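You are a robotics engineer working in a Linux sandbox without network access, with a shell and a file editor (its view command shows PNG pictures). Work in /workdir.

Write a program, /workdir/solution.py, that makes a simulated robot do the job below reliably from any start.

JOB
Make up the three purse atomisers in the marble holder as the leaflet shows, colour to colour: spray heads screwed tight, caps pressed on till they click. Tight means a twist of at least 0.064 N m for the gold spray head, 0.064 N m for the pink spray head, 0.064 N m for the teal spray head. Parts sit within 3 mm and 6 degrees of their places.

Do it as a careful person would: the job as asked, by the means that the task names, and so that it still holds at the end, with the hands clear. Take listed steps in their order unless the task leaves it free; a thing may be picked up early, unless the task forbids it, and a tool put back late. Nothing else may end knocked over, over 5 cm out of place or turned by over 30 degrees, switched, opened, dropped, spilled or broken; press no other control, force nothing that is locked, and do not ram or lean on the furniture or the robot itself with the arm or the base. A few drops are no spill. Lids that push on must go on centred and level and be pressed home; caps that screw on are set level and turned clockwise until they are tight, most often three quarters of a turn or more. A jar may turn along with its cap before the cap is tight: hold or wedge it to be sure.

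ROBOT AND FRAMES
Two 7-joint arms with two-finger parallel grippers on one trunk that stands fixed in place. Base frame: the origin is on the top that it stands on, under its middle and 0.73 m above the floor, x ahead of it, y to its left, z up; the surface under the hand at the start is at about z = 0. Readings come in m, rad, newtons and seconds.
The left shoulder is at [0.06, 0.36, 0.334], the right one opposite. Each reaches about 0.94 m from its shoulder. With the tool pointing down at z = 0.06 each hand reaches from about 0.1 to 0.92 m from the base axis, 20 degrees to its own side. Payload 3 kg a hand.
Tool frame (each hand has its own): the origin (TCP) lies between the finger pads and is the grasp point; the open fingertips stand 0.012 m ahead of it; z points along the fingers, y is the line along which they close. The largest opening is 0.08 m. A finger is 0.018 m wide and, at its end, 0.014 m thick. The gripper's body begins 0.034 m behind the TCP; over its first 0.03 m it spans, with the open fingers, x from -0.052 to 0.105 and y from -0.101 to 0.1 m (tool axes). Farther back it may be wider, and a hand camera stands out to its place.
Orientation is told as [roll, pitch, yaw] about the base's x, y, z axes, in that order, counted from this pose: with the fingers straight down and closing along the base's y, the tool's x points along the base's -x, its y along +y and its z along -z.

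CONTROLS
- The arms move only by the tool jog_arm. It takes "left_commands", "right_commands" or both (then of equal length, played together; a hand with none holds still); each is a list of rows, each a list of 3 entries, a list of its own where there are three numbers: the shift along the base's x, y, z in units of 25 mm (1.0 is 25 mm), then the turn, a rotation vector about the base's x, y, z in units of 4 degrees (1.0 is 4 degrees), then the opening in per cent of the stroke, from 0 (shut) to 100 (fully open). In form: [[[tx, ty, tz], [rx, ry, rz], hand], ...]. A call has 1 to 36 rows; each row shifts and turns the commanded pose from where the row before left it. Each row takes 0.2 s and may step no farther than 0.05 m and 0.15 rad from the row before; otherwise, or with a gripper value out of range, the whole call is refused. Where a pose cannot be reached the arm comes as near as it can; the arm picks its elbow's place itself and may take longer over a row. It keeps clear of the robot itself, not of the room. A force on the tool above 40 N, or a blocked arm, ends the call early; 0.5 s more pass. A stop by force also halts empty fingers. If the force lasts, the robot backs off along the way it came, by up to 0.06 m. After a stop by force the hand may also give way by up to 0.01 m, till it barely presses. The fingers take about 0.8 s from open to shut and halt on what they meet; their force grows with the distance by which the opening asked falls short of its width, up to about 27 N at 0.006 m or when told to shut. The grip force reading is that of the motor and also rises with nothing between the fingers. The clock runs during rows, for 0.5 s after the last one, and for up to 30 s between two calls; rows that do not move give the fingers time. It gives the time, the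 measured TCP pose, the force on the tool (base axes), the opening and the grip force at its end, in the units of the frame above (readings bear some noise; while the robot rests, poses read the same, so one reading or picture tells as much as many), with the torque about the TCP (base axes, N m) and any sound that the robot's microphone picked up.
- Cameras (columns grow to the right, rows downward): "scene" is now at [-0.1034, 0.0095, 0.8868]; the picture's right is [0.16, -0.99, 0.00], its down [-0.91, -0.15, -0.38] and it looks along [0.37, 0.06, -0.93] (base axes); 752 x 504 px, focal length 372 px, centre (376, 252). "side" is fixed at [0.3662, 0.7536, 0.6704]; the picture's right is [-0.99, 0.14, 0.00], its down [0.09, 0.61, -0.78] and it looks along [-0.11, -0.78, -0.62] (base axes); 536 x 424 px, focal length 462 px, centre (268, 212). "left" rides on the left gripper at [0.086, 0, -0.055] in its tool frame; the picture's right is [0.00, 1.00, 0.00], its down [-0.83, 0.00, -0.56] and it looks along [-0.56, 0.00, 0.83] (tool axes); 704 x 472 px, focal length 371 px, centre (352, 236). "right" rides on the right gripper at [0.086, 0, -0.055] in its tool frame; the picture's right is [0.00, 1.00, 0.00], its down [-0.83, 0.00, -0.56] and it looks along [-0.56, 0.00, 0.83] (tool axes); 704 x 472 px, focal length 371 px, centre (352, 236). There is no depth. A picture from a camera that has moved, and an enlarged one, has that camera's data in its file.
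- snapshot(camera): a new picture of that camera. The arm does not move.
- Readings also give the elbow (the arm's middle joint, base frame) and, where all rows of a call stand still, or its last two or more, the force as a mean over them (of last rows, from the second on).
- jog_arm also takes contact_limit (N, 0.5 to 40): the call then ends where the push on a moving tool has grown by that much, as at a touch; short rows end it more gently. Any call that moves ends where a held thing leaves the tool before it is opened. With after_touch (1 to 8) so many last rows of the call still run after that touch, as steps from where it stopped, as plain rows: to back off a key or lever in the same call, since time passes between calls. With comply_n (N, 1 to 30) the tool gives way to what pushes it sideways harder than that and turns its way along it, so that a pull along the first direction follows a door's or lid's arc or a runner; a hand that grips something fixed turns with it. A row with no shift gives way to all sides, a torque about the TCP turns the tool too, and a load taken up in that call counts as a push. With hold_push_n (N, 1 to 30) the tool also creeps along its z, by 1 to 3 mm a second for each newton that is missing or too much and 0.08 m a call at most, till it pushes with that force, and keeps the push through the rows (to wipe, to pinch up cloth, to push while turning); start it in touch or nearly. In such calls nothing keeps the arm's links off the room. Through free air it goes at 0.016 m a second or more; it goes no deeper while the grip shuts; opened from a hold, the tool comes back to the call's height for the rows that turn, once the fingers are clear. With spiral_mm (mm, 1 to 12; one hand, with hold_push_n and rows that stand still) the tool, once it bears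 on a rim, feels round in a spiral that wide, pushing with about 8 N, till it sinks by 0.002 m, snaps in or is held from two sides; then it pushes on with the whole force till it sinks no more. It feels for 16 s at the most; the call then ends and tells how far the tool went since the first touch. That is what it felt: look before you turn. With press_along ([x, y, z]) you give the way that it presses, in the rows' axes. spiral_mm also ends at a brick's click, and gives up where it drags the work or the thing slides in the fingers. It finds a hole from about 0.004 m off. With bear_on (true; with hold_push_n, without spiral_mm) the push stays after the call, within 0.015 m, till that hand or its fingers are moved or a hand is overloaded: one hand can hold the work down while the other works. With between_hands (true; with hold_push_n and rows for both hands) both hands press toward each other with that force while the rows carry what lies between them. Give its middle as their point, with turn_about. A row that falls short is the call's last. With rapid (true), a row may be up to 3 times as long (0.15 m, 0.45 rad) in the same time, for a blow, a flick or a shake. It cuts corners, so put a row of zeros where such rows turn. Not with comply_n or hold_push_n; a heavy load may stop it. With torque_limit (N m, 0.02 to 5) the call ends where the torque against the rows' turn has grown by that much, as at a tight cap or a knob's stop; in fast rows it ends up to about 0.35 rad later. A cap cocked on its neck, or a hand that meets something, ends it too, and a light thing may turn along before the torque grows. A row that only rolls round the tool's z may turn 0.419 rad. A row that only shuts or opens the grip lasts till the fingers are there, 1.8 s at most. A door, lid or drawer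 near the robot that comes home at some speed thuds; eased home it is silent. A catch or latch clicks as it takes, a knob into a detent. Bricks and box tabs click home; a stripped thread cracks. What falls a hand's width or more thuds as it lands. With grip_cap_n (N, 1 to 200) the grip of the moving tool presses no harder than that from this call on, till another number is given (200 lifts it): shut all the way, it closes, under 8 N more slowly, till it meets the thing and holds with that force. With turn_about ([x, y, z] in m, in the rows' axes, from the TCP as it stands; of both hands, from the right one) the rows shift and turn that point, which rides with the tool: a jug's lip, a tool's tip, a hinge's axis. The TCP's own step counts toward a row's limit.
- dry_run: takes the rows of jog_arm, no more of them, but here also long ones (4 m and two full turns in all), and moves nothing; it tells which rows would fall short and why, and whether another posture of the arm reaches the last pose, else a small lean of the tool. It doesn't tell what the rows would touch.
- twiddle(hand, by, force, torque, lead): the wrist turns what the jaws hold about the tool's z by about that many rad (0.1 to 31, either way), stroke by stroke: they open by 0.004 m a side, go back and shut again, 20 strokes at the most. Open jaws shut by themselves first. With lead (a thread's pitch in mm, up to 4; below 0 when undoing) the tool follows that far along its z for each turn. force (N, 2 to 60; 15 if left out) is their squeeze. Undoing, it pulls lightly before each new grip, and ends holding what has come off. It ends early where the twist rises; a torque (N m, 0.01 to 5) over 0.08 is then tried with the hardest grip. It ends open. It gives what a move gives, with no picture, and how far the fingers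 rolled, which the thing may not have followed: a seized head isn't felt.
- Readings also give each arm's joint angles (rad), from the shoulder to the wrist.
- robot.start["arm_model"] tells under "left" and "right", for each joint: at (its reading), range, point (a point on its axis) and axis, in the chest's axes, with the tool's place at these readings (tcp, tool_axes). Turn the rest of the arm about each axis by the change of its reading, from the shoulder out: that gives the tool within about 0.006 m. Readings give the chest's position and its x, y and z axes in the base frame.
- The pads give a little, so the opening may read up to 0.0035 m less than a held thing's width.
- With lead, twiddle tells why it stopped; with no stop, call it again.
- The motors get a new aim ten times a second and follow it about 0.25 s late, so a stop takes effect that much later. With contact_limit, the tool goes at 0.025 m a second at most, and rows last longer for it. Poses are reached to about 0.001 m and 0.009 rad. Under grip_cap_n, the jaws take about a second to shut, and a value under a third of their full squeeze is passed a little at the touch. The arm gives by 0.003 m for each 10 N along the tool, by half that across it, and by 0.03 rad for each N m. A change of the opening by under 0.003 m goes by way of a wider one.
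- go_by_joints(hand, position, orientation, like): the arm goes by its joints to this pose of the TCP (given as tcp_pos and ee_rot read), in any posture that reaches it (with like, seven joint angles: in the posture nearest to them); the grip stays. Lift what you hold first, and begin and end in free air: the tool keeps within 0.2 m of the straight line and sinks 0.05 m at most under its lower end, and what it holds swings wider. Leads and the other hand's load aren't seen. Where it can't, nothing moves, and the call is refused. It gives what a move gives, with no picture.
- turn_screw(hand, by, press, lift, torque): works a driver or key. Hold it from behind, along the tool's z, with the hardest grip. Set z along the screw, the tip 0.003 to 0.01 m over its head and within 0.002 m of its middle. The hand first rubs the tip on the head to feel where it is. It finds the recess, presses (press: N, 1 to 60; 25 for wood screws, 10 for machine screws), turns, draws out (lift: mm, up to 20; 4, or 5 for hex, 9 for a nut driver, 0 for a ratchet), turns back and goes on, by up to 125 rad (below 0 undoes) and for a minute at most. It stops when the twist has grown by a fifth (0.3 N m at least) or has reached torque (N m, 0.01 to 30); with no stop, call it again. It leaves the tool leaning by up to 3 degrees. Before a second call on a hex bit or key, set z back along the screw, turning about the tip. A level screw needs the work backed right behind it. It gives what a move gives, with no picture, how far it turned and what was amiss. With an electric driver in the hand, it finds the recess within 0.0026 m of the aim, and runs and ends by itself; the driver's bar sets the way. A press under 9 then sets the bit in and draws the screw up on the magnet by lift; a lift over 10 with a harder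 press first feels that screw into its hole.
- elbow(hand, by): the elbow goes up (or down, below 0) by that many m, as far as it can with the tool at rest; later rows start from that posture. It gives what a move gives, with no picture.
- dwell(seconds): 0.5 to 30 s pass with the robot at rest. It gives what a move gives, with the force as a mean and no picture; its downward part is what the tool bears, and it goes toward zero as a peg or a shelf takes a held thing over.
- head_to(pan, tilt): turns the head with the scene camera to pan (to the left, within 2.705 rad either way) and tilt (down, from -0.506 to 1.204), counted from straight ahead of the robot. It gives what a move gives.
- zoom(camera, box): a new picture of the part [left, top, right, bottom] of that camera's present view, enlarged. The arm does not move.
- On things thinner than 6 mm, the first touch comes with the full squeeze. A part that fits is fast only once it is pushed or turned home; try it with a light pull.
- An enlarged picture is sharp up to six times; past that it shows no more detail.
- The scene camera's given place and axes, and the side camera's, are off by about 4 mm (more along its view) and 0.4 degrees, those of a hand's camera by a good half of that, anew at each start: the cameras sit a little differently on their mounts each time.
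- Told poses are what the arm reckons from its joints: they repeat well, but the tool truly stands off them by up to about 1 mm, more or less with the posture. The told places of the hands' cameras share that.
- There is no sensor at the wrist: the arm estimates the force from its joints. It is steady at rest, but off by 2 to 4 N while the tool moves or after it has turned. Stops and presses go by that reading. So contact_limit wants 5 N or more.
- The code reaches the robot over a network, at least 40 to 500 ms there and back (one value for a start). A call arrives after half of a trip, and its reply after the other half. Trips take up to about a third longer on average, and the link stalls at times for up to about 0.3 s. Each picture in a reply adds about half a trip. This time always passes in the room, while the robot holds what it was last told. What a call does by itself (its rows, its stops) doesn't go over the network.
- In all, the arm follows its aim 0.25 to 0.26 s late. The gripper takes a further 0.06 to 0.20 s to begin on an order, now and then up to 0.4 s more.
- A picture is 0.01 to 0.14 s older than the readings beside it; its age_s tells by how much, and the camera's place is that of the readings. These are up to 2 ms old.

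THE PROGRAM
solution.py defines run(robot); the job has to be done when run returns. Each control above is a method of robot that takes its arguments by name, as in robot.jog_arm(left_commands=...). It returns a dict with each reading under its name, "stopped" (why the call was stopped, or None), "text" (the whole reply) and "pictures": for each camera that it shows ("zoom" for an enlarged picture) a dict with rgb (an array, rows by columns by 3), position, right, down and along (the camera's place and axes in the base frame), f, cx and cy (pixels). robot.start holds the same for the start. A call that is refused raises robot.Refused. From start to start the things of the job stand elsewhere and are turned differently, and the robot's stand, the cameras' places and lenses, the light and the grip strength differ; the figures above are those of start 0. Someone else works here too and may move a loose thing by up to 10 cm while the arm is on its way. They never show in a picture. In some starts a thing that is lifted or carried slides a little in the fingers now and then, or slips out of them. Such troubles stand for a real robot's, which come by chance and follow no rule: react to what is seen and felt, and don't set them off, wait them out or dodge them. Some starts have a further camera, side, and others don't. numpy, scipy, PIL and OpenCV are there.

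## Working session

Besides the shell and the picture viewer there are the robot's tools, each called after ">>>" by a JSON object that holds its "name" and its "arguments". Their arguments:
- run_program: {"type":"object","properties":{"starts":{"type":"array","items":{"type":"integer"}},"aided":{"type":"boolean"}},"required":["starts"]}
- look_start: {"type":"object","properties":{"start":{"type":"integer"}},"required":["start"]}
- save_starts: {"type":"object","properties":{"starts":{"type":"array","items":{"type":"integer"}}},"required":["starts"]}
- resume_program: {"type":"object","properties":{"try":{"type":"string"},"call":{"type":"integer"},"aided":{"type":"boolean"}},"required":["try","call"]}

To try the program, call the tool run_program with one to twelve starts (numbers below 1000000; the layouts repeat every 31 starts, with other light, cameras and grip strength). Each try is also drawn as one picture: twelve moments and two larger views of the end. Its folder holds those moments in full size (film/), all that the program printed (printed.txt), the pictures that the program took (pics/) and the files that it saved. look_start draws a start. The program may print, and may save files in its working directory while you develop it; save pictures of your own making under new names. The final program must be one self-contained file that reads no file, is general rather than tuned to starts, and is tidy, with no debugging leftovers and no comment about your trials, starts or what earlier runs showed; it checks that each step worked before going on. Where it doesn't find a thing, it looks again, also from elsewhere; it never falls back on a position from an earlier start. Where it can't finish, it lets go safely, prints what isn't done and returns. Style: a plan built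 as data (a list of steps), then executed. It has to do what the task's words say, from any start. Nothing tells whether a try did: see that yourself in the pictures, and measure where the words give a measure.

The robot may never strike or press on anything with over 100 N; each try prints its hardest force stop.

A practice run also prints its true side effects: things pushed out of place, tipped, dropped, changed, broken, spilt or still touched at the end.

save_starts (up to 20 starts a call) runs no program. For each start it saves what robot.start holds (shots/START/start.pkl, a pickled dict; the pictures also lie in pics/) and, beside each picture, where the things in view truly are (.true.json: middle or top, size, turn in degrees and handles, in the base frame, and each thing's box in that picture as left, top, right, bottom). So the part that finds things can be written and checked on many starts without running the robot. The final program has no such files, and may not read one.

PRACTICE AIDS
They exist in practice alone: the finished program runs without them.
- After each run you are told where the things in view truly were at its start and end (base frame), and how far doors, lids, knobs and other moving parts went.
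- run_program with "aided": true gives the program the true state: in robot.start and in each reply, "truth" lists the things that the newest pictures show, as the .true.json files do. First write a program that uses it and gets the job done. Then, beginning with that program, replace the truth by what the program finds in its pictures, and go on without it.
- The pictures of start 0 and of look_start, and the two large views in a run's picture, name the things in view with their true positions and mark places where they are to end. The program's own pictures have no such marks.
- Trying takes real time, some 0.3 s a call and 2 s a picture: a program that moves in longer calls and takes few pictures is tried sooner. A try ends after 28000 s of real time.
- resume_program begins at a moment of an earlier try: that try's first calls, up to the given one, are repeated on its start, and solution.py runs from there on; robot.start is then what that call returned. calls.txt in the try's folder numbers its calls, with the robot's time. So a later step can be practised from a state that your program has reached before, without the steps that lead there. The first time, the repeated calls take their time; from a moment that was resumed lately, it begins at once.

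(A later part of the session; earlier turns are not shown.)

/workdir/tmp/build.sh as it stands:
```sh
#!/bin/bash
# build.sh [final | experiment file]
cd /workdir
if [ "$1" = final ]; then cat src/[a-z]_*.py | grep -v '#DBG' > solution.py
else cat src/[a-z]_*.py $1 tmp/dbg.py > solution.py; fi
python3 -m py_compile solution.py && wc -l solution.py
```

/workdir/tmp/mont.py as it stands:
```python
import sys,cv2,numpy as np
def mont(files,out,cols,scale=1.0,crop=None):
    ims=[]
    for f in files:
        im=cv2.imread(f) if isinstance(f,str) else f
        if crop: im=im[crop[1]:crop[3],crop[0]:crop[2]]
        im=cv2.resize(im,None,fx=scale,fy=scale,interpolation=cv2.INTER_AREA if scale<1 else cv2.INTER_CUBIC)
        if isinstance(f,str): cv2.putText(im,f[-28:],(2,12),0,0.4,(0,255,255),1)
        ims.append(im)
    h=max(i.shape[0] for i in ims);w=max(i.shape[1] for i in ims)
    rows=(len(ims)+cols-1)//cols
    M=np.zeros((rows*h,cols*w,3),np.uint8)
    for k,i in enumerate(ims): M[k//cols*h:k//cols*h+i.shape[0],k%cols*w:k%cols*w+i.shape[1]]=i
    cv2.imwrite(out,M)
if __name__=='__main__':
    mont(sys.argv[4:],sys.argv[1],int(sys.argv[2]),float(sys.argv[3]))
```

```bash
cd /workdir && sed -n '/== case/,$p' runs/008_start2/log.txt | cut -c1-420
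```

```text
== case 29
[0.8463476070528967, 0.8444444444444444]
   teal case at [439.6 216.8  34.7] tilt 0.2 | err [ 0.6 -0.2 -0.3] true tilt 0 dyaw -0.3
    #35 t56.0 jog_arm l {'contact_limit': 8} p[439.7 216.7  51.6] F[0.5, 1.0, 0.3] M[-0.01, 0.09, -0.12] o44.9 g0.0 
miss [-0.04 -0.12  0.13 -0.11 -0.06 -0.23]
    #36 t57.4 jog_arm l {'grip_cap_n': 200} p[439.7 216.7  51.7] F[0.2, 0.9, 0.1] M[0.04, 0.05, -0.13] o27.5 g30.8 
grasp [ 0.04  0.12 -0.03 -0.05  0.04  0.23]
inhand [-0.15 -0.41 -0.34  0.06  0.13  0.03] [0.8611111111111112]
   teal case at [439.3 216.5 173.8] tilt 0.1 | err [ 0.3 -0.5 -0.2] true tilt 0 dyaw -0.1
inhand [-0.34 -0.37 -0.11 -0.05  0.49 -0.33] [0.850187265917603]
   teal case at [426.  -11.7  89.8] tilt 0.5 | err [-0.  -0.7 -0.2] true tilt 0 dyaw 0.7
[1.0]
   None holder at [363.3 -18.2  14.7] tilt 0.1 | err [ 0.3 -0.2 -0.3] true tilt 0 dyaw -0.4
rel [-0.09  0.85 24.94  0.31  0.12  0.12]
inhand [-0.36 -0.39 -0.16 -0.02  0.3  -0.46] [0.8703703703703703]
   teal case at [425.  -10.9  71. ] tilt 0.2 | err [-0.  -0.9 -0. ] true tilt 0 dyaw -0.2
[0.9962546816479401]
   None holder at [363.1 -18.1  14.6] tilt 0.3 | err [ 0.1 -0.1 -0.4] true tilt 0 dyaw -0.3
rel [-0.56 -0.4   6.17 -0.34  0.09  0.17]
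miss [-0.44 -0.26 -2.16  0.15  0.01 -0.17] 45
    #46 t68.9 jog_arm l {'contact_limit': 7} p[425.8 -12.2  59.8] F[-0.1, 0.6, 0.2] M[-0.18, 0.08, -0.06] o27.5 g30.9 ["stopped in row 7 (left hand): the force on the tool changed by as much as was asked; the commanded pose now lies on the row's line, as far along as the tool got"]
depth [-0.9   0.17 21.84  0.09  0.01 -0.17]
   teal case at [425.4 -12.5  43. ] tilt 0.1 | err [-0.6 -0.5 -0. ] true tilt 0 dyaw -0.2
inhand [-0.21 -0.4  -0.22 -0.01  0.54 -0.4 ] [0.8508064516129032]
   teal case at [425.4 -12.3  43. ] tilt 0.3 | err [-0.6 -0.3  0. ] true tilt 0 dyaw -0.2
[0.8005540166204986]
   teal case at [425.2 -12.1  43. ] tilt 0.1 | err [ 0.2 -0.1  0. ] true tilt 0 dyaw 0.2
== refill 50
[0.7924528301886793, 0.8275862068965517]
   None refill at [258.4 199.8  45.3] tilt 0.6 | err [ 0.4  0.8 -0.7] true tilt 0 yaw -82.0
    #57 t84.0 jog_arm r {'contact_limit': 8} p[258.8 199.5  84.3] F[-0.8, 0.3, 0.4] M[-0.05, -0.04, 0.02] o44.9 g0.0 
miss [-0.12 -0.11 -0.99  0.17 -0.12 -0.3 ]
    #58 t86.4 jog_arm r {'grip_cap_n': 15} p[258.6 199.5  83.4] F[-0.3, 0.6, 0.4] M[-0.12, 0.04, 0.0] o16.3 g14.8 
grasp [ 0.02 -0.07  0.1  -0.69 -0.21  0.3 ]
inhand [ 0.67 -0.02  1.22 -0.48  0.3   0.27] [0.6896551724137931]
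   None refill at [258.3 198.9 151.2] tilt 0.4 | err [ 0.3 -0.1  0.2] true tilt 0 yaw -83.0
inhand [ 1.22 -0.16  0.79 -0.42  0.43  0.1 ] [0.910828025477707]
   None refill at [425.2 -13.2 145.6] tilt 0.2 | err [ 0.2 -0.2  0.6] true tilt 0 yaw -42.0
[0.888235294117647]
   teal case at [425.4 -11.3  42. ] tilt 0.1 | err [ 0.4  0.7 -1. ] true tilt 0 dyaw 1.1
rel [-1.35 -1.38 26.56 -0.19 -0.01 -0.76]
inhand [ 1.31 -0.17  0.73 -0.44  0.44 -0.01] [0.9245283018867925]
   None refill at [425.3 -10.6 124.8] tilt 0.3 | err [ 0.3 -0.6  0.8] true tilt 0 yaw -41.0
[0.8787878787878788]
   teal case at [425.4 -11.1  41.8] tilt 0.1 | err [ 0.4  0.9 -1.2] true tilt 0 dyaw 1.5
rel [0.06 0.54 5.96 0.3  0.27 0.05]
miss [ 0.53 -0.32 -1.76  0.13  0.15 -0.05] 67
    #68 t98.5 jog_arm r {'contact_limit': 7} p[425.4  -9.6  93.3] F[0.4, 0.2, 0.0] M[0.0, 0.1, -0.12] o16.3 g14.3 ["stopped in row 16 (right hand): the force on the tool changed by as much as was asked; the commanded pose now lies on the row's line, as far along as the tool got"]
depth [ 0.39 -0.08 64.24  0.25  0.04 -0.05]
   None refill at [426.1 -10.8  54.6] tilt 0.2 | err [ 1.1 -0.8  0.6] true tilt 0 yaw -41.0
inhand [-0.01 -0.21  1.63 -0.49 -0.09 -0.01] [0.8961038961038961]
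   None refill at [425.7  -9.2  53.7] tilt 0.5 | err [ 0.7  0.8 -0.3] true tilt 0 yaw -41.0
[0.5838926174496645]
   None refill at [425.7 -10.5  54.7] tilt 0.7 | err [0.7 0.5 0.7] true tilt 0 yaw -41.0
== head 72
[0.9713261648745519, 1.0]
   teal head at [ 373.9 -117.5   23.1] tilt 0.1 | err [-0.1 -0.5  1.1] true tilt 0 yaw 115.0
    #78 t108.4 jog_arm r {'contact_limit': 8} p[ 373.7 -117.5   27.2] F[0.2, -0.7, -0.6] M[0.15, -0.02, 0.17] o45.2 g0.2 
miss [-0.08  0.17 -0.29  0.11  0.23  0.12]
    #79 t109.9 jog_arm r {'grip_cap_n': 200} p[ 373.9 -117.6   27.3] F[0.2, -0.7, -0.4] M[0.16, -0.02, 0.19] o22.1 g31.0 
grasp [-0.07 -0.    0.39  0.22 -0.14 -0.12]
    #80 t112.5 jog_arm r {} p[ 373.7 -117.8  190.1] F[-0.1, -0.1, -0.4] M[0.0, 0.08, -0.02] o0.0 g24.1 ['heard: thud', 'stopped in row 8 (right hand): the held thing left the tool; the commanded pose is now the measured one']
inhand [ 0.08  0.16  0.12  0.23  0.25 -0.12] [0.05333333333333334]
   teal head at [ 373.6 -117.9  186.1] tilt 0.3 | err [-39.4  -3.9 173.1] true tilt 101 yaw -85.0
inhand [ 0.08  0.16  0.12  0.23  0.25 -0.12] [0.0]
   teal head at [425.  -11.7 144.5] tilt 0.1 | err [ 12.  104.3 131.5] true tilt 100 yaw -85.0
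[0.8113207547169812]
   teal case at [425.8 -10.9  41.4] tilt 0.2 | err [ 0.8  0.1 -1.6] true tilt 0 dyaw -1.1
rel [ 0.02 -1.01 25.96 -0.02  0.12  2.61]
inhand [ 0.08  0.16  0.12  0.23  0.25 -0.12] [0.0]
   teal head at [426.  -10.7 124.5] tilt 0.1 | err [ 13.  105.3 111.5] true tilt 100 yaw -85.0
[0.807909604519774]
   teal case at [425.8 -10.7  41.7] tilt 0.2 | err [ 0.8  0.3 -1.3] true tilt 0 dyaw -1.1
rel [ 0.32  0.14  5.66 -0.14  0.2  -0.01]
miss [ 0.34  0.57 -1.76 -0.06  0.03 -0.11] 88
    #89 t120.2 jog_arm r {'contact_limit': 7} p[425.5 -10.3 108.2] F[-0.9, -0.3, -0.5] M[0.13, -0.14, 0.07] o0.0 g24.4 ["stopped in row 5 (right hand): the force on the tool changed by as much as was asked; the commanded pose now lies on the row's line, as far along as the tool got"]
depth [-0.15  0.37 14.64 -0.06  0.03 -0.11]
   teal head at [425.3 -10.3 104.2] tilt 0.1 | err [ 12.3 105.7  91.2] true tilt 100 yaw -85.0
inhand [ 1.93  0.17  1.44  0.22  1.62 -0.12] [0.037383177570093455]
   teal head at [424.7 -12.2 102.9] tilt 1.4 | err [ 11.7 103.8  89.9] true tilt 100 yaw -85.0
    #91 t122.5 twiddle r {'by': 7, 'force': 15, 'torque': 0.1, 'lead': 1.5} p[425.5 -10.3 108.3] F[-0.8, -0.4, -1.3] M[0.12, -0.16, 0.07] o0.0 g24.4 ['fingers rolled: 0.0', 'strokes: 0', 'stopped: the jaws are shut, and hold nothing']
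   teal head at [424.7 -12.2 103. ] tilt 1.4 | err [ 11.7 103.8  90. ] true tilt 100 yaw -85.0
   teal head at [424.7 -12.2 103. ] tilt 1.4 | err [ 11.7 103.8  90. ] true tilt 100 yaw -85.0
    #93 t124.8 twiddle r {'by': 7, 'force': 15, 'torque': 0.1, 'lead': 1.5} p[425.5 -10.3 108.3] F[-0.6, -0.1, -1.1] M[0.09, -0.14, 0.07] o0.0 g23.8 ['fingers rolled: 0.0', 'strokes: 0', 'stopped: the jaws are shut, and hold nothing']
   teal head at [424.7 -12.2 103. ] tilt 1.4 | err [ 11.7 103.8  90. ] true tilt 100 yaw -85.0
   teal head at [424.7 -12.2 103. ] tilt 1.4 | err [ 11.7 103.8  90. ] true tilt 100 yaw -85.0
[0.06666666666666667]
   teal head at [424.9 -12.  103.4] tilt 1.4 | err [ 11.9 104.   90.4] true tilt 100 yaw -85.0
== cap 97
posture off [ 0.45 -0.05  0.09  2.62  0.01  0.58  0.  ] [ 0.53 -0.05  0.01  2.62  0.01  0.58  0.01]
[0.9571428571428572, 0.9482758620689655]
   teal cap at [ 430.8 -138.3   18.5] tilt 0.1 | err [-0.2 -0.3 -0.5] true tilt 0 yaw -150.0
    #103 t135.0 jog_arm r {'contact_limit': 8} p[ 431.1 -137.3   37.2] F[0.4, 1.5, 2.4] M[-0.22, 0.02, 0.02] o44.9 g0.1 ["stopped in row 2 (right hand): the force on the tool changed by as much as was asked; the commanded pose now lies on the row's line, as far along as the tool got"]
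miss [-0.79  0.69 -8.16  0.11  0.11 -0.25]
    #104 t136.4 jog_arm r {'grip_cap_n': 200} p[ 431.2 -138.    38. ] F[0.2, 1.2, 4.0] M[-0.2, 0.13, 0.05] o29.2 g30.8 
grasp [ 0.53 -0.03  8.96 -0.06 -0.03  0.25]
inhand [-0.22 -0.41  8.32  1.07 -0.3   0.26] [0.9175257731958762]
   teal cap at [ 430.5 -138.5  170.1] tilt 1.1 | err [-0.5 -0.5  0.1] true tilt 2 yaw -151.0
posture off [ 0.67  0.09  0.09  2.37 -0.01  0.69 -0.98] [ 0.53  0.09  0.23  2.37 -0.03  0.68 -0.96]
inhand [-0.25 -0.2   8.49  1.5  -0.93  0.27] [0.9175257731958762]
   teal cap at [424.9 -11.6 169.9] tilt 0.8 | err [-0.1 -0.6 -0.1] true tilt 1 yaw -79.0
[0.06875]
   teal head at [425.  -10.9 103.6] tilt 1.4 | err [14.  70.1 91.6] true tilt 100 yaw 66.0
rel [-1.64 -0.16 24.98 -0.21 -2.21  0.43]
inhand [-0.19 -0.13  8.45  1.79 -0.94  0.24] [0.9484536082474226]
   teal cap at [425.1 -10.9 151.4] tilt 0.2 | err [0.1 0.1 0.4] true tilt 1 yaw -80.0
[0.06164383561643835]
   teal head at [425.  -11.3 103.5] tilt 1.4 | err [14.  69.7 91.5] true tilt 100 yaw 66.0
rel [-0.29 -0.01  6.62 -0.31 -1.37 -0.06]
miss [-0.37  0.25 -1.52  0.08  0.15  0.07] 113
    #114 t148.1 jog_arm r {'contact_limit': 7} p[425.6 -10.3 111.5] F[-0.3, -0.6, -0.4] M[0.07, 0.14, -0.02] o29.2 g31.0 ["stopped in row 13 (right hand): the force on the tool changed by as much as was asked; the commanded pose now lies on the row's line, as far along as the tool got"]
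depth [-1.35 -1.97 52.23 -0.21 -0.14 -0.05]
   teal cap at [425.4 -10.2  92.5] tilt 0.3 | err [ 0.4 -0.2 -0.5] true tilt 3 yaw -79.0
inhand [ 0.57 -0.07  8.09  1.41  0.34  0.2 ] [0.835820895522388]
   teal cap at [425.4 -11.2  92.9] tilt 1.3 | err [ 0.4 -1.2 -0.1] true tilt 3 yaw -79.0
    #116 t150.5 jog_arm r {'hold_push_n': 8} p[426.2  -9.9 109.6] F[-0.1, -0.6, 7.8] M[-0.01, 0.23, -0.05] o29.2 g30.5 
   teal cap at [426.1 -10.8  91. ] tilt 1.1 | err [ 0.1 -0.8  1. ] true tilt 3 yaw -79.0
    #117 t152.7 jog_arm r {'hold_push_n': 14} p[426.7  -9.6 108.6] F[0.0, -2.2, 12.7] M[0.0, 0.23, 0.01] o29.2 g30.7 
   teal cap at [426.7 -10.5  90. ] tilt 1.1 | err [ 0.7 -0.5  0. ] true tilt 3 yaw -79.0
    #118 t155.0 jog_arm r {'hold_push_n': 20} p[427.1  -9.1 108.3] F[-1.8, -3.6, 21.3] M[-0.08, 0.28, 0.04] o29.2 g31.5 
   teal cap at [427.1  -9.9  89.7] tilt 0.9 | err [ 1.1 -0.9 -0.3] true tilt 4 yaw -79.0
    #119 t157.2 jog_arm r {'hold_push_n': 28} p[427.2  -9.1 105.4] F[-2.5, -3.2, 27.9] M[-0.12, 0.2, -0.03] o29.2 g30.8 
   teal cap at [427.2  -9.9  86.8] tilt 0.9 | err [ 0.2 -0.9 -3.2] true tilt 4 yaw -79.0
[0.61]
   teal cap at [426.3  -9.5  88.5] tilt 0.9 | err [ 0.3  0.5 -1.5] true tilt 3 yaw -79.0
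real 255 cpu 12
```

>>> {"name": "run_program", "arguments": {"starts": [33], "aided": true}}

```text
start 33: the program ran to its end; ended at 226 s after 123 calls; force stops 0; side effects: none; picture: runs/009_start33/film.png
truly, at the start (base frame, m): marble holder middle [0.363, -0.018, 0.015], turned -1.0 degrees; gold atomiser case middle [0.179, 0.305, 0.035], turned 81.0 degrees; perfume refill middle [0.243, 0.31, 0.046], turned -82.0 degrees; pink atomiser case middle [0.183, 0.194, 0.035], turned -128.0 degrees; perfume refill middle [0.25, 0.254, 0.046], turned -82.0 degrees; teal atomiser case middle [0.439, 0.217, 0.035], turned 113.0 degrees; perfume refill middle [0.258, 0.199, 0.046], turned -82.0 degrees; gold spray head middle [0.204, -0.122, 0.022], turned -4.0 degrees; gold atomiser cap middle [0.198, -0.056, 0.019], turned 173.0 degrees; pink spray head middle [0.303, -0.371, 0.022], turned 110.0 degrees; pink atomiser cap middle [0.445, -0.268, 0.019], turned 85.0 degrees; teal spray head middle [0.374, -0.117, 0.022], turned 115.0 degrees; teal atomiser cap middle [0.431, -0.138, 0.019], turned -150.0 degrees; purse spray leaflet middle [0.606, -0.015, 0.133], turned -92.0 degrees; cap board middle [0.31, -0.235, 0.006], turned -90.0 degrees; refill board middle [0.29, 0.26, 0.008], turned -82.0 degrees
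truly, at the end (base frame, m): marble holder middle [0.364, -0.018, 0.015], turned -1.0 degrees; gold atomiser case middle [0.179, 0.305, 0.035], turned 81.0 degrees; perfume refill middle [0.243, 0.31, 0.046], turned -82.0 degrees; pink atomiser case middle [0.183, 0.194, 0.035], turned -128.0 degrees; perfume refill middle [0.25, 0.254, 0.046], turned -82.0 degrees; teal atomiser case middle [0.426, -0.012, 0.043], turned -1.0 degrees; perfume refill middle [0.427, -0.011, 0.054], turned -23.0 degrees; gold spray head middle [0.204, -0.122, 0.022], turned -4.0 degrees; gold atomiser cap middle [0.198, -0.056, 0.019], turned 173.0 degrees; pink spray head middle [0.303, -0.371, 0.022], turned 110.0 degrees; pink atomiser cap middle [0.445, -0.268, 0.019], turned 85.0 degrees; teal spray head middle [0.426, -0.012, 0.09], turned -95.0 degrees; teal atomiser cap middle [0.426, -0.012, 0.099], turned -84.0 degrees
real 336 cpu 15
```

```bash
cd /workdir && sed -n '/== head/,$p' runs/009_start33/log.txt | cut -c1-420; cd runs/009_start33; ls *.jpg | tail -16
```

```text
== head 72
[0.982078853046595, 0.9861111111111112]
   teal head at [ 373.5 -117.6   23.2] tilt 0.1 | err [-0.5 -0.6  1.2] true tilt 0 yaw 115.0
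    #78 t117.4 jog_arm r {'contact_limit': 8} p[ 373.  -117.5   27.3] F[-0.6, 1.7, 0.4] M[-0.1, -0.05, 0.02] o45.4 g0.1 
miss [-0.19  0.51 -0.27 -0.11  0.11  0.36]
    #79 t118.9 jog_arm r {'grip_cap_n': 200} p[ 373.  -117.6   27.3] F[-0.3, 1.9, 0.3] M[-0.14, -0.05, 0.02] o21.8 g41.7 
grasp [ 0.09 -0.53  0.27  0.02 -0.07 -0.36]
inhand [ 0.02 -0.1   0.85  0.01 -0.24 -0.29] [0.9838709677419355]
   teal head at [ 373.3 -117.8  185. ] tilt 0.2 | err [ 0.3 -0.8  1. ] true tilt 0 yaw 115.0
inhand [-0.48 -0.08  1.16  0.03 -0.14 -0.22] [1.0]
   teal head at [425.3  -9.9 144.1] tilt 0.4 | err [0.3 0.1 0.1] true tilt 0 yaw 86.0
[0.7756410256410257]
   teal case at [426.1 -10.2  41.5] tilt 0.2 | err [ 0.1  0.8 -1.5] true tilt 0 dyaw 0.1
rel [-0.79 -0.15 25.45 -0.42  0.32  0.78]
inhand [-0.43 -0.08  1.15  0.03  0.03 -0.12] [0.9885057471264368]
   teal head at [426.  -10.3 124.7] tilt 0.3 | err [ 0.  -0.3  0.7] true tilt 0 yaw 86.0
[0.7528735632183908]
   teal case at [426.1  -9.9  41.7] tilt 0.2 | err [ 0.1  1.1 -1.3] true tilt 0 dyaw -0.2
rel [ 0.38 -0.31  5.81 -0.36 -0.05  0.43]
miss [ 0.03 -0.33 -1.81 -0.08 -0.25  0.08] 88
    #89 t130.2 jog_arm r {'contact_limit': 7} p[425.7 -10.7  98.5] F[-0.5, -1.2, 1.3] M[0.01, -0.06, -0.06] o21.8 g41.8 ["stopped in row 8 (right hand): the force on the tool changed by as much as was asked; the commanded pose now lies on the row's line, as far along as the tool got"]
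depth [ 0.33 -0.12 25.39 -0.08 -0.25  0.08]
   teal head at [425.9 -10.3  93.5] tilt 0.3 | err [-0.1 -0.3  0.5] true tilt 1 yaw 85.0
inhand [-0.02 -0.08  0.87 -0.01  1.03 -0.09] [0.7967914438502673]
   teal head at [425.8 -10.7  93.8] tilt 0.8 | err [-0.2 -0.7  0.8] true tilt 1 yaw 85.0
    #91 t159.9 twiddle r {'by': 7, 'force': 15, 'torque': 0.1, 'lead': 1.5} p[425.9 -11.1  96.3] F[0.1, 0.0, -3.7] M[-0.05, 0.13, 0.02] o35.0 g0.0 ['fingers rolled: 6.999', 'strokes: 4']
   teal head at [425.9 -11.2  91.6] tilt 0.9 | err [-0.1 -0.2  0.6] true tilt 0 yaw 46.0
   teal head at [425.9 -11.2  91.6] tilt 0.9 | err [-0.1 -0.2  0.6] true tilt 0 yaw 46.0
    #93 t185.1 twiddle r {'by': 7, 'force': 15, 'torque': 0.1, 'lead': 1.5} p[426.  -10.2  96.7] F[-0.9, -0.4, -2.1] M[-0.01, -0.05, -0.12] o35.0 g0.1 ['fingers rolled: 2.356', 'strokes: 4', 'stopped: the twist at the wrist rose to the torque asked for']
   teal head at [426.  -10.3  92. ] tilt 0.9 | err [0.  0.7 2. ] true tilt 0 yaw -96.0
   teal head at [426.  -10.3  92. ] tilt 0.9 | err [0.  0.7 2. ] true tilt 0 yaw -96.0
[0.7107142857142857]
   teal head at [424.9 -12.6  91.7] tilt 0.9 | err [-1.1 -1.6  1.7] true tilt 0 yaw -96.0
== cap 97
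[0.9714285714285714, 0.9661016949152542]
   teal cap at [ 430.7 -138.    18.5] tilt 0.1 | err [-0.3  0.  -0.5] true tilt 0 yaw -150.0
    #103 t196.2 jog_arm r {'contact_limit': 8} p[ 430.6 -138.1   28.5] F[1.0, -1.7, 3.6] M[0.21, 0.15, -0.01] o45.1 g0.0 
miss [ 0.16 -0.09  0.54  0.11  0.23  0.04]
    #104 t197.4 jog_arm r {'grip_cap_n': 200} p[ 430.6 -138.1   28.5] F[1.4, -1.7, 3.5] M[0.21, 0.19, -0.05] o29.3 g41.9 
grasp [-0.15  0.09 -0.54 -0.12 -0.15 -0.04]
inhand [ 0.02 -0.1  -0.67  0.23 -0.48 -0.02] [0.9634146341463414]
   teal cap at [ 430.5 -138.1  180.1] tilt 0.4 | err [-0.5 -0.1  0.1] true tilt 0 yaw -150.0
posture off [ 0.67  0.09  0.09  2.37 -0.01  0.69 -0.91] [ 0.58  0.09  0.18  2.37 -0.03  0.69 -0.9 ]
inhand [-0.05 -0.03 -0.55  0.24 -0.89 -0.02] [0.9156626506024096]
   teal cap at [424.5 -13.2 157.8] tilt 0.7 | err [-0.5 -0.2 -0.2] true tilt 0 yaw -84.0
[0.7878787878787878]
   teal head at [425.4 -11.8  90.4] tilt 0.7 | err [-0.6 -0.8  0.4] true tilt 0 yaw -96.0
rel [-2.06  0.32 25.95  0.19 -1.38 -0.19]
inhand [ 0.03 -0.03 -0.57  0.19 -0.97 -0.03] [0.7710843373493976]
   teal cap at [425.2 -10.8 137.8] tilt 0.1 | err [ 0.2  0.2 -0.2] true tilt 1 yaw -84.0
[0.696551724137931]
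   teal head at [425.4 -11.4  90.2] tilt 0.6 | err [-0.6 -0.4  0.2] true tilt 0 yaw -96.0
rel [ 0.22  0.29  6.21  0.06 -0.53 -0.08]
miss [ 0.57 -0.35 -1.5   0.02  0.06  0.08] 113
    #114 t209.0 jog_arm r {'contact_limit': 7} p[425.8 -11.1 109.4] F[-0.7, 2.3, -0.9] M[-0.02, -0.02, 0.18] o29.3 g42.1 ['heard: snap', "stopped in row 9 (right hand): the force on the tool changed by as much as was asked; the commanded pose now lies on the row's line, as far along as the tool got"]
depth [-0.6  -0.54 32.09  0.02 -0.17  0.13]
   teal cap at [425.8 -11.1  99.5] tilt 0.2 | err [-0.2 -0.1  0.5] true tilt 1 yaw -84.0
inhand [-1.34 -0.06 -0.11 -0.01 -0.19 -0.02] [0.6626506024096386]
   teal cap at [425.7  -9.9  99. ] tilt 0.6 | err [-0.3  1.1 -0. ] true tilt 1 yaw -84.0
    #116 t211.7 jog_arm r {'hold_push_n': 8} p[426.2 -11.1 109. ] F[-3.4, 1.1, 7.1] M[-0.08, 0.07, 0.2] o29.3 g42.2 
   teal cap at [426.   -9.9  98.6] tilt 0.6 | err [ 0.   1.1 -0.4] true tilt 1 yaw -84.0
    #117 t214.0 jog_arm r {'hold_push_n': 14} p[426.5 -10.8 108.8] F[-4.4, 0.3, 14.2] M[-0.21, 0.15, 0.06] o29.3 g42.5 
   teal cap at [426.3  -9.6  98.4] tilt 0.7 | err [-0.7  1.4 -0.6] true tilt 1 yaw -84.0
    #118 t216.2 jog_arm r {'hold_push_n': 20} p[426.6 -10.5 108.8] F[-4.9, -1.6, 19.5] M[-0.27, 0.12, 0.1] o29.3 g41.5 
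   teal cap at [426.5  -9.3  98.4] tilt 0.7 | err [-0.5  0.7 -0.6] true tilt 1 yaw -84.0
    #119 t218.5 jog_arm r {'hold_push_n': 28} p[427.1 -10.1 108.8] F[-6.4, -4.1, 26.7] M[-0.27, 0.2, 0.12] o29.3 g42.2 
   teal cap at [426.9  -8.9  98.4] tilt 0.8 | err [-0.1  1.1 -0.6] true tilt 1 yaw -84.0
[0.7]
   teal cap at [425.9 -10.8  98.2] tilt 0.8 | err [-0.1  1.2 -0.8] true tilt 0 yaw -84.0
real 336 cpu 15
v069_011_in.jpg
v072_012_done.jpg
v076_013_pick.jpg
v081_014_held.jpg
v085_015_place.jpg
v087_016_place.jpg
v090_017_in.jpg
v092_018_tw.jpg
v094_019_tw.jpg
v097_020_done.jpg
v101_021_pick.jpg
v106_022_held.jpg
v110_023_place.jpg
v112_024_place.jpg
v115_025_in.jpg
v122_026_done.jpg
```

```bash
cd /workdir && sed -n '86,96p' runs/009_start33/calls.txt | cut -c1-160; cd runs/009_start33; python3 ../../tmp/mont.py ../../tmp/a.png 3 0.6 v087_016_place.jpg v090_017_in.jpg v094_019_tw.jpg v097_020_done.jpg v112_024_place.jpg v122_026_done.jpg; cd /workdir; cat > tmp/x2.py <<'E'

def run(robot):
    def tr(tag):
        r=robot.zoom(camera='right',box=[200,100,500,300])
        print('!',tag,[(x['name'][:12],x['centre'][2],x['yaw']) for x in r['truth'] if ('teal' in x['name'] and 'cap' not in x['name']) or 'holder' in x['name']])
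    tr('start')
    for tq in (0.03,0.05,0.07,0.08,0.1,0.1,0.13,0.17,0.22,0.3,0.45):
        r=robot.twiddle(hand='right',by=5,force=15,torque=tq,lead=2);tr(tq)
E
tmp/build.sh tmp/x2.py
```

```text
86 126.5 s jog_arm
87 126.7 s zoom
88 128.0 s jog_arm
89 130.2 s jog_arm
90 130.3 s zoom
91 159.9 s twiddle
92 160.1 s zoom
93 185.1 s twiddle
94 185.3 s zoom
95 186.7 s jog_arm
96 188.2 s jog_arm
1162 solution.py
```

View /workdir/tmp/a.png

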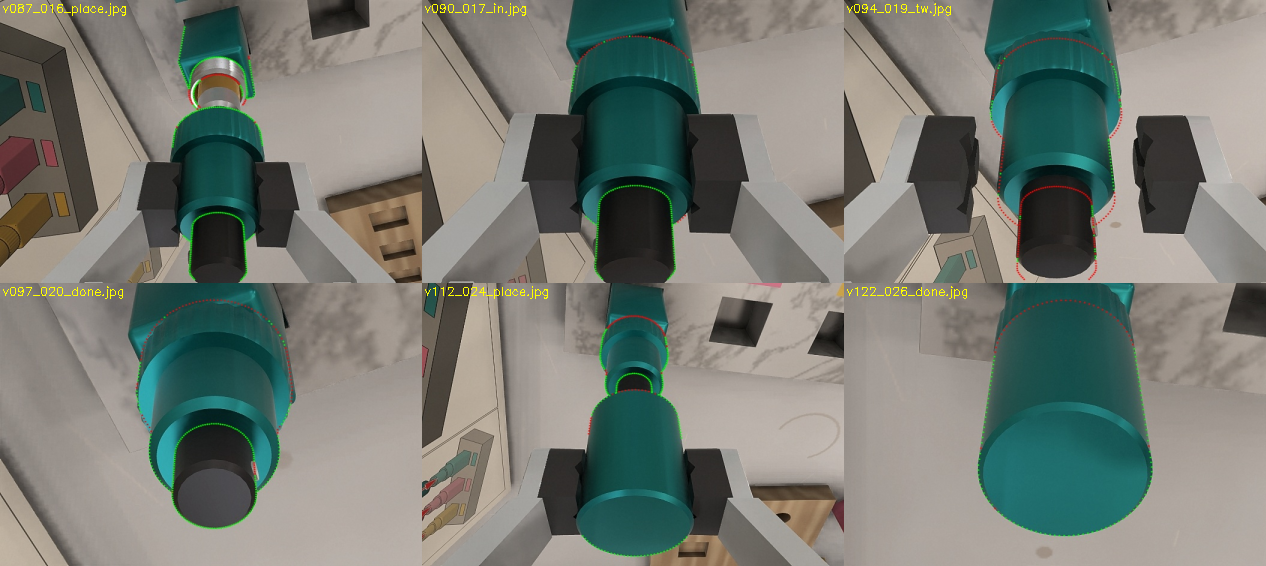

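>>> {"name": "resume_program", "arguments": {"try": "009_start33", "call": 91, "aided": true}}

```text
start 33: the program ran to its end; ended at 384 s after 23 calls; force stops 0; side effects: none; picture: runs/010_start33/film.png
truly, at the start (base frame, m): marble holder middle [0.363, -0.018, 0.015], turned -1.0 degrees; gold atomiser case middle [0.179, 0.305, 0.035], turned 81.0 degrees; perfume refill middle [0.243, 0.31, 0.046], turned -82.0 degrees; pink atomiser case middle [0.183, 0.194, 0.035], turned -128.0 degrees; perfume refill middle [0.25, 0.254, 0.046], turned -82.0 degrees; teal atomiser case middle [0.439, 0.217, 0.035], turned 113.0 degrees; perfume refill middle [0.258, 0.199, 0.046], turned -82.0 degrees; gold spray head middle [0.204, -0.122, 0.022], turned -4.0 degrees; gold atomiser cap middle [0.198, -0.056, 0.019], turned 173.0 degrees; pink spray head middle [0.303, -0.371, 0.022], turned 110.0 degrees; pink atomiser cap middle [0.445, -0.268, 0.019], turned 85.0 degrees; teal spray head middle [0.374, -0.117, 0.022], turned 115.0 degrees; teal atomiser cap middle [0.431, -0.138, 0.019], turned -150.0 degrees; purse spray leaflet middle [0.606, -0.015, 0.133], turned -92.0 degrees; cap board middle [0.31, -0.235, 0.006], turned -90.0 degrees; refill board middle [0.29, 0.26, 0.008], turned -82.0 degrees
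truly, at the end (base frame, m): marble holder middle [0.363, -0.018, 0.015], turned -2.0 degrees; gold atomiser case middle [0.179, 0.305, 0.035], turned 81.0 degrees; perfume refill middle [0.243, 0.31, 0.046], turned -82.0 degrees; pink atomiser case middle [0.183, 0.194, 0.035], turned -128.0 degrees; perfume refill middle [0.25, 0.254, 0.046], turned -82.0 degrees; teal atomiser case middle [0.426, -0.012, 0.043], turned -3.0 degrees; perfume refill middle [0.426, -0.012, 0.054], turned -15.0 degrees; gold spray head middle [0.204, -0.122, 0.022], turned -4.0 degrees; gold atomiser cap middle [0.198, -0.056, 0.019], turned 173.0 degrees; pink spray head middle [0.303, -0.371, 0.022], turned 110.0 degrees; pink atomiser cap middle [0.445, -0.268, 0.019], turned 85.0 degrees; teal spray head middle [0.426, -0.012, 0.09], turned -97.0 degrees; teal atomiser cap middle [0.431, -0.138, 0.019], turned -150.0 degrees; purse spray leaflet middle [0.606, -0.015, 0.133], turned -92.0 degrees; cap board middle [0.31, -0.235, 0.006], turned -90.0 degrees; refill board middle [0.29, 0.26, 0.008], turned -82.0 degrees
holde', 0.015, -1.0), ('teal atomise', 0.043, 0.0), ('teal spray h', 0.09, -93.0)]
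! 0.08 [('marble holde', 0.015, -1.0), ('teal atomise', 0.043, 0.0), ('teal spray h', 0.09, -93.0)]
! 0.1 [('marble holde', 0.015, -1.0), ('teal atomise', 0.043, -3.0), ('teal spray h', 0.09, -96.0)]
! 0.1 [('marble holde', 0.015, -1.0), ('teal atomise', 0.043, 1.0), ('teal spray h', 0.09, -93.0)]
! 0.13 [('marble holde', 0.015, -1.0), ('teal atomise', 0.043, 0.0), ('teal spray h', 0.09, -94.0)]
! 0.17 [('marble holde', 0.015, -1.0), ('teal atomise', 0.043, -3.0), ('teal spray h', 0.09, -97.0)]
! 0.22 [('marble holde', 0.015, -2.0), ('teal atomise', 0.043, -3.0), ('teal spray h', 0.09, -97.0)]
! 0.3 [('marble holde', 0.015, -2.0), ('teal atomise', 0.043, -3.0), ('teal spray h', 0.09, -96.0)]
! 0.45 [('marble holde', 0.015, -2.0), ('teal atomise', 0.043, -3.0), ('teal spray h', 0.09, -97.0)]
real 370 cpu 1
```

```bash
cd /workdir && cat runs/010_start33/log.txt | cut -c1-330
```

```text
! start [('marble holde', 0.015, -1.0), ('teal atomise', 0.043, -4.0), ('teal spray h', 0.091, 46.0)]
    #2 t178.5 twiddle r {'by': 5, 'force': 15, 'torque': 0.03, 'lead': 2} p[426.  -10.7  96.6] F[4.0, 3.7, -7.1] M[-0.64, 0.93, 0.45] o35.0 g0.0 ['fingers rolled: 1.85', 'strokes: 3', 'stopped: the twist at the wrist rose to the torque asked for']
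! 0.03 [('marble holde', 0.015, -1.0), ('teal atomise', 0.043, -3.0), ('teal spray h', 0.09, -73.0)]
    #4 t199.9 twiddle r {'by': 5, 'force': 15, 'torque': 0.05, 'lead': 2} p[425.8 -11.1  96.5] F[0.0, -0.5, -1.0] M[0.03, 0.01, -0.14] o35.0 g0.0 ['fingers rolled: 0.035', 'strokes: 2', 'stopped: the twist at the wrist rose to the torque asked for']
! 0.05 [('marble holde', 0.015, -1.0), ('teal atomise', 0.043, 1.0), ('teal spray h', 0.09, -83.0)]
    #6 t213.0 twiddle r {'by': 5, 'force': 15, 'torque': 0.07, 'lead': 2} p[425.9 -11.4  96.2] F[-1.4, 0.8, -0.3] M[-0.14, -0.11, -0.08] o35.0 g0.1 ['fingers rolled: 0.035', 'strokes: 2', 'stopped: the twist at the wrist rose to the torque asked for']
! 0.07 [('marble holde', 0.015, -1.0), ('teal atomise', 0.043, 0.0), ('teal spray h', 0.09, -93.0)]
    #8 t226.2 twiddle r {'by': 5, 'force': 15, 'torque': 0.08, 'lead': 2} p[425.7 -11.1  95.9] F[-1.3, -0.4, 0.4] M[-0.08, -0.06, -0.07] o34.6 g0.0 ['fingers rolled: 0.035', 'strokes: 2', 'stopped: the twist at the wrist rose to the torque asked for']
! 0.08 [('marble holde', 0.015, -1.0), ('teal atomise', 0.043, 0.0), ('teal spray h', 0.09, -93.0)]
    #10 t239.9 twiddle r {'by': 5, 'force': 15, 'torque': 0.1, 'lead': 2} p[425.7 -11.3  95.3] F[1.1, 2.1, -2.6] M[-0.27, 0.14, -0.01] o36.0 g0.1 ['fingers rolled: 0.209', 'strokes: 2', 'stopped: the twist at the wrist rose to the torque asked for']
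! 0.1 [('marble holde', 0.015, -1.0), ('teal atomise', 0.043, -3.0), ('teal spray h', 0.09, -96.0)]
    #12 t253.1 twiddle r {'by': 5, 'force': 15, 'torque': 0.1, 'lead': 2} p[425.7 -11.3  95. ] F[1.2, 0.8, -2.4] M[-0.13, 0.24, -0.01] o34.8 g0.0 ['fingers rolled: 0.052', 'strokes: 2', 'stopped: the twist at the wrist rose to the torque asked for']
! 0.1 [('marble holde', 0.015, -1.0), ('teal atomise', 0.043, 1.0), ('teal spray h', 0.09, -93.0)]
    #14 t268.3 twiddle r {'by': 5, 'force': 15, 'torque': 0.13, 'lead': 2} p[425.8 -11.5  94.7] F[3.7, 1.8, -4.2] M[-0.28, 0.67, 0.29] o35.5 g0.1 ['fingers rolled: 0.873', 'strokes: 2', 'stopped: the twist at the wrist rose to the torque asked for']
! 0.13 [('marble holde', 0.015, -1.0), ('teal atomise', 0.043, 0.0), ('teal spray h', 0.09, -94.0)]
    #16 t311.2 twiddle r {'by': 5, 'force': 15, 'torque': 0.17, 'lead': 2} p[424.7 -11.9  93.9] F[1.4, -0.3, -1.9] M[0.0, 0.18, -0.05] o35.5 g0.1 ['fingers rolled: 4.992', 'strokes: 5']
! 0.17 [('marble holde', 0.015, -1.0), ('teal atomise', 0.043, -3.0), ('teal spray h', 0.09, -97.0)]
    #18 t334.6 twiddle r {'by': 5, 'force': 15, 'torque': 0.22, 'lead': 2} p[425.3 -11.5  93.7] F[5.2, 1.9, -5.6] M[-0.27, 0.84, 0.31] o36.2 g0.0 ['fingers rolled: 4.992', 'strokes: 3']
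! 0.22 [('marble holde', 0.015, -2.0), ('teal atomise', 0.043, -3.0), ('teal spray h', 0.09, -97.0)]
    #20 t364.1 twiddle r {'by': 5, 'force': 15, 'torque': 0.3, 'lead': 2} p[425.  -11.5  93.4] F[1.7, 0.5, -3.0] M[-0.06, 0.17, 0.07] o35.5 g0.0 ['fingers rolled: 4.992', 'strokes: 3']
! 0.3 [('marble holde', 0.015, -2.0), ('teal atomise', 0.043, -3.0), ('teal spray h', 0.09, -96.0)]
    #22 t383.9 twiddle r {'by': 5, 'force': 15, 'torque': 0.45, 'lead': 2} p[427.1 -11.   93.6] F[4.5, 2.5, -5.2] M[-0.47, 0.79, 0.46] o36.5 g0.0 ['fingers rolled: 4.992', 'strokes: 3']
! 0.45 [('marble holde', 0.015, -2.0), ('teal atomise', 0.043, -3.0), ('teal spray h', 0.09, -97.0)]
real 370 cpu 1
```

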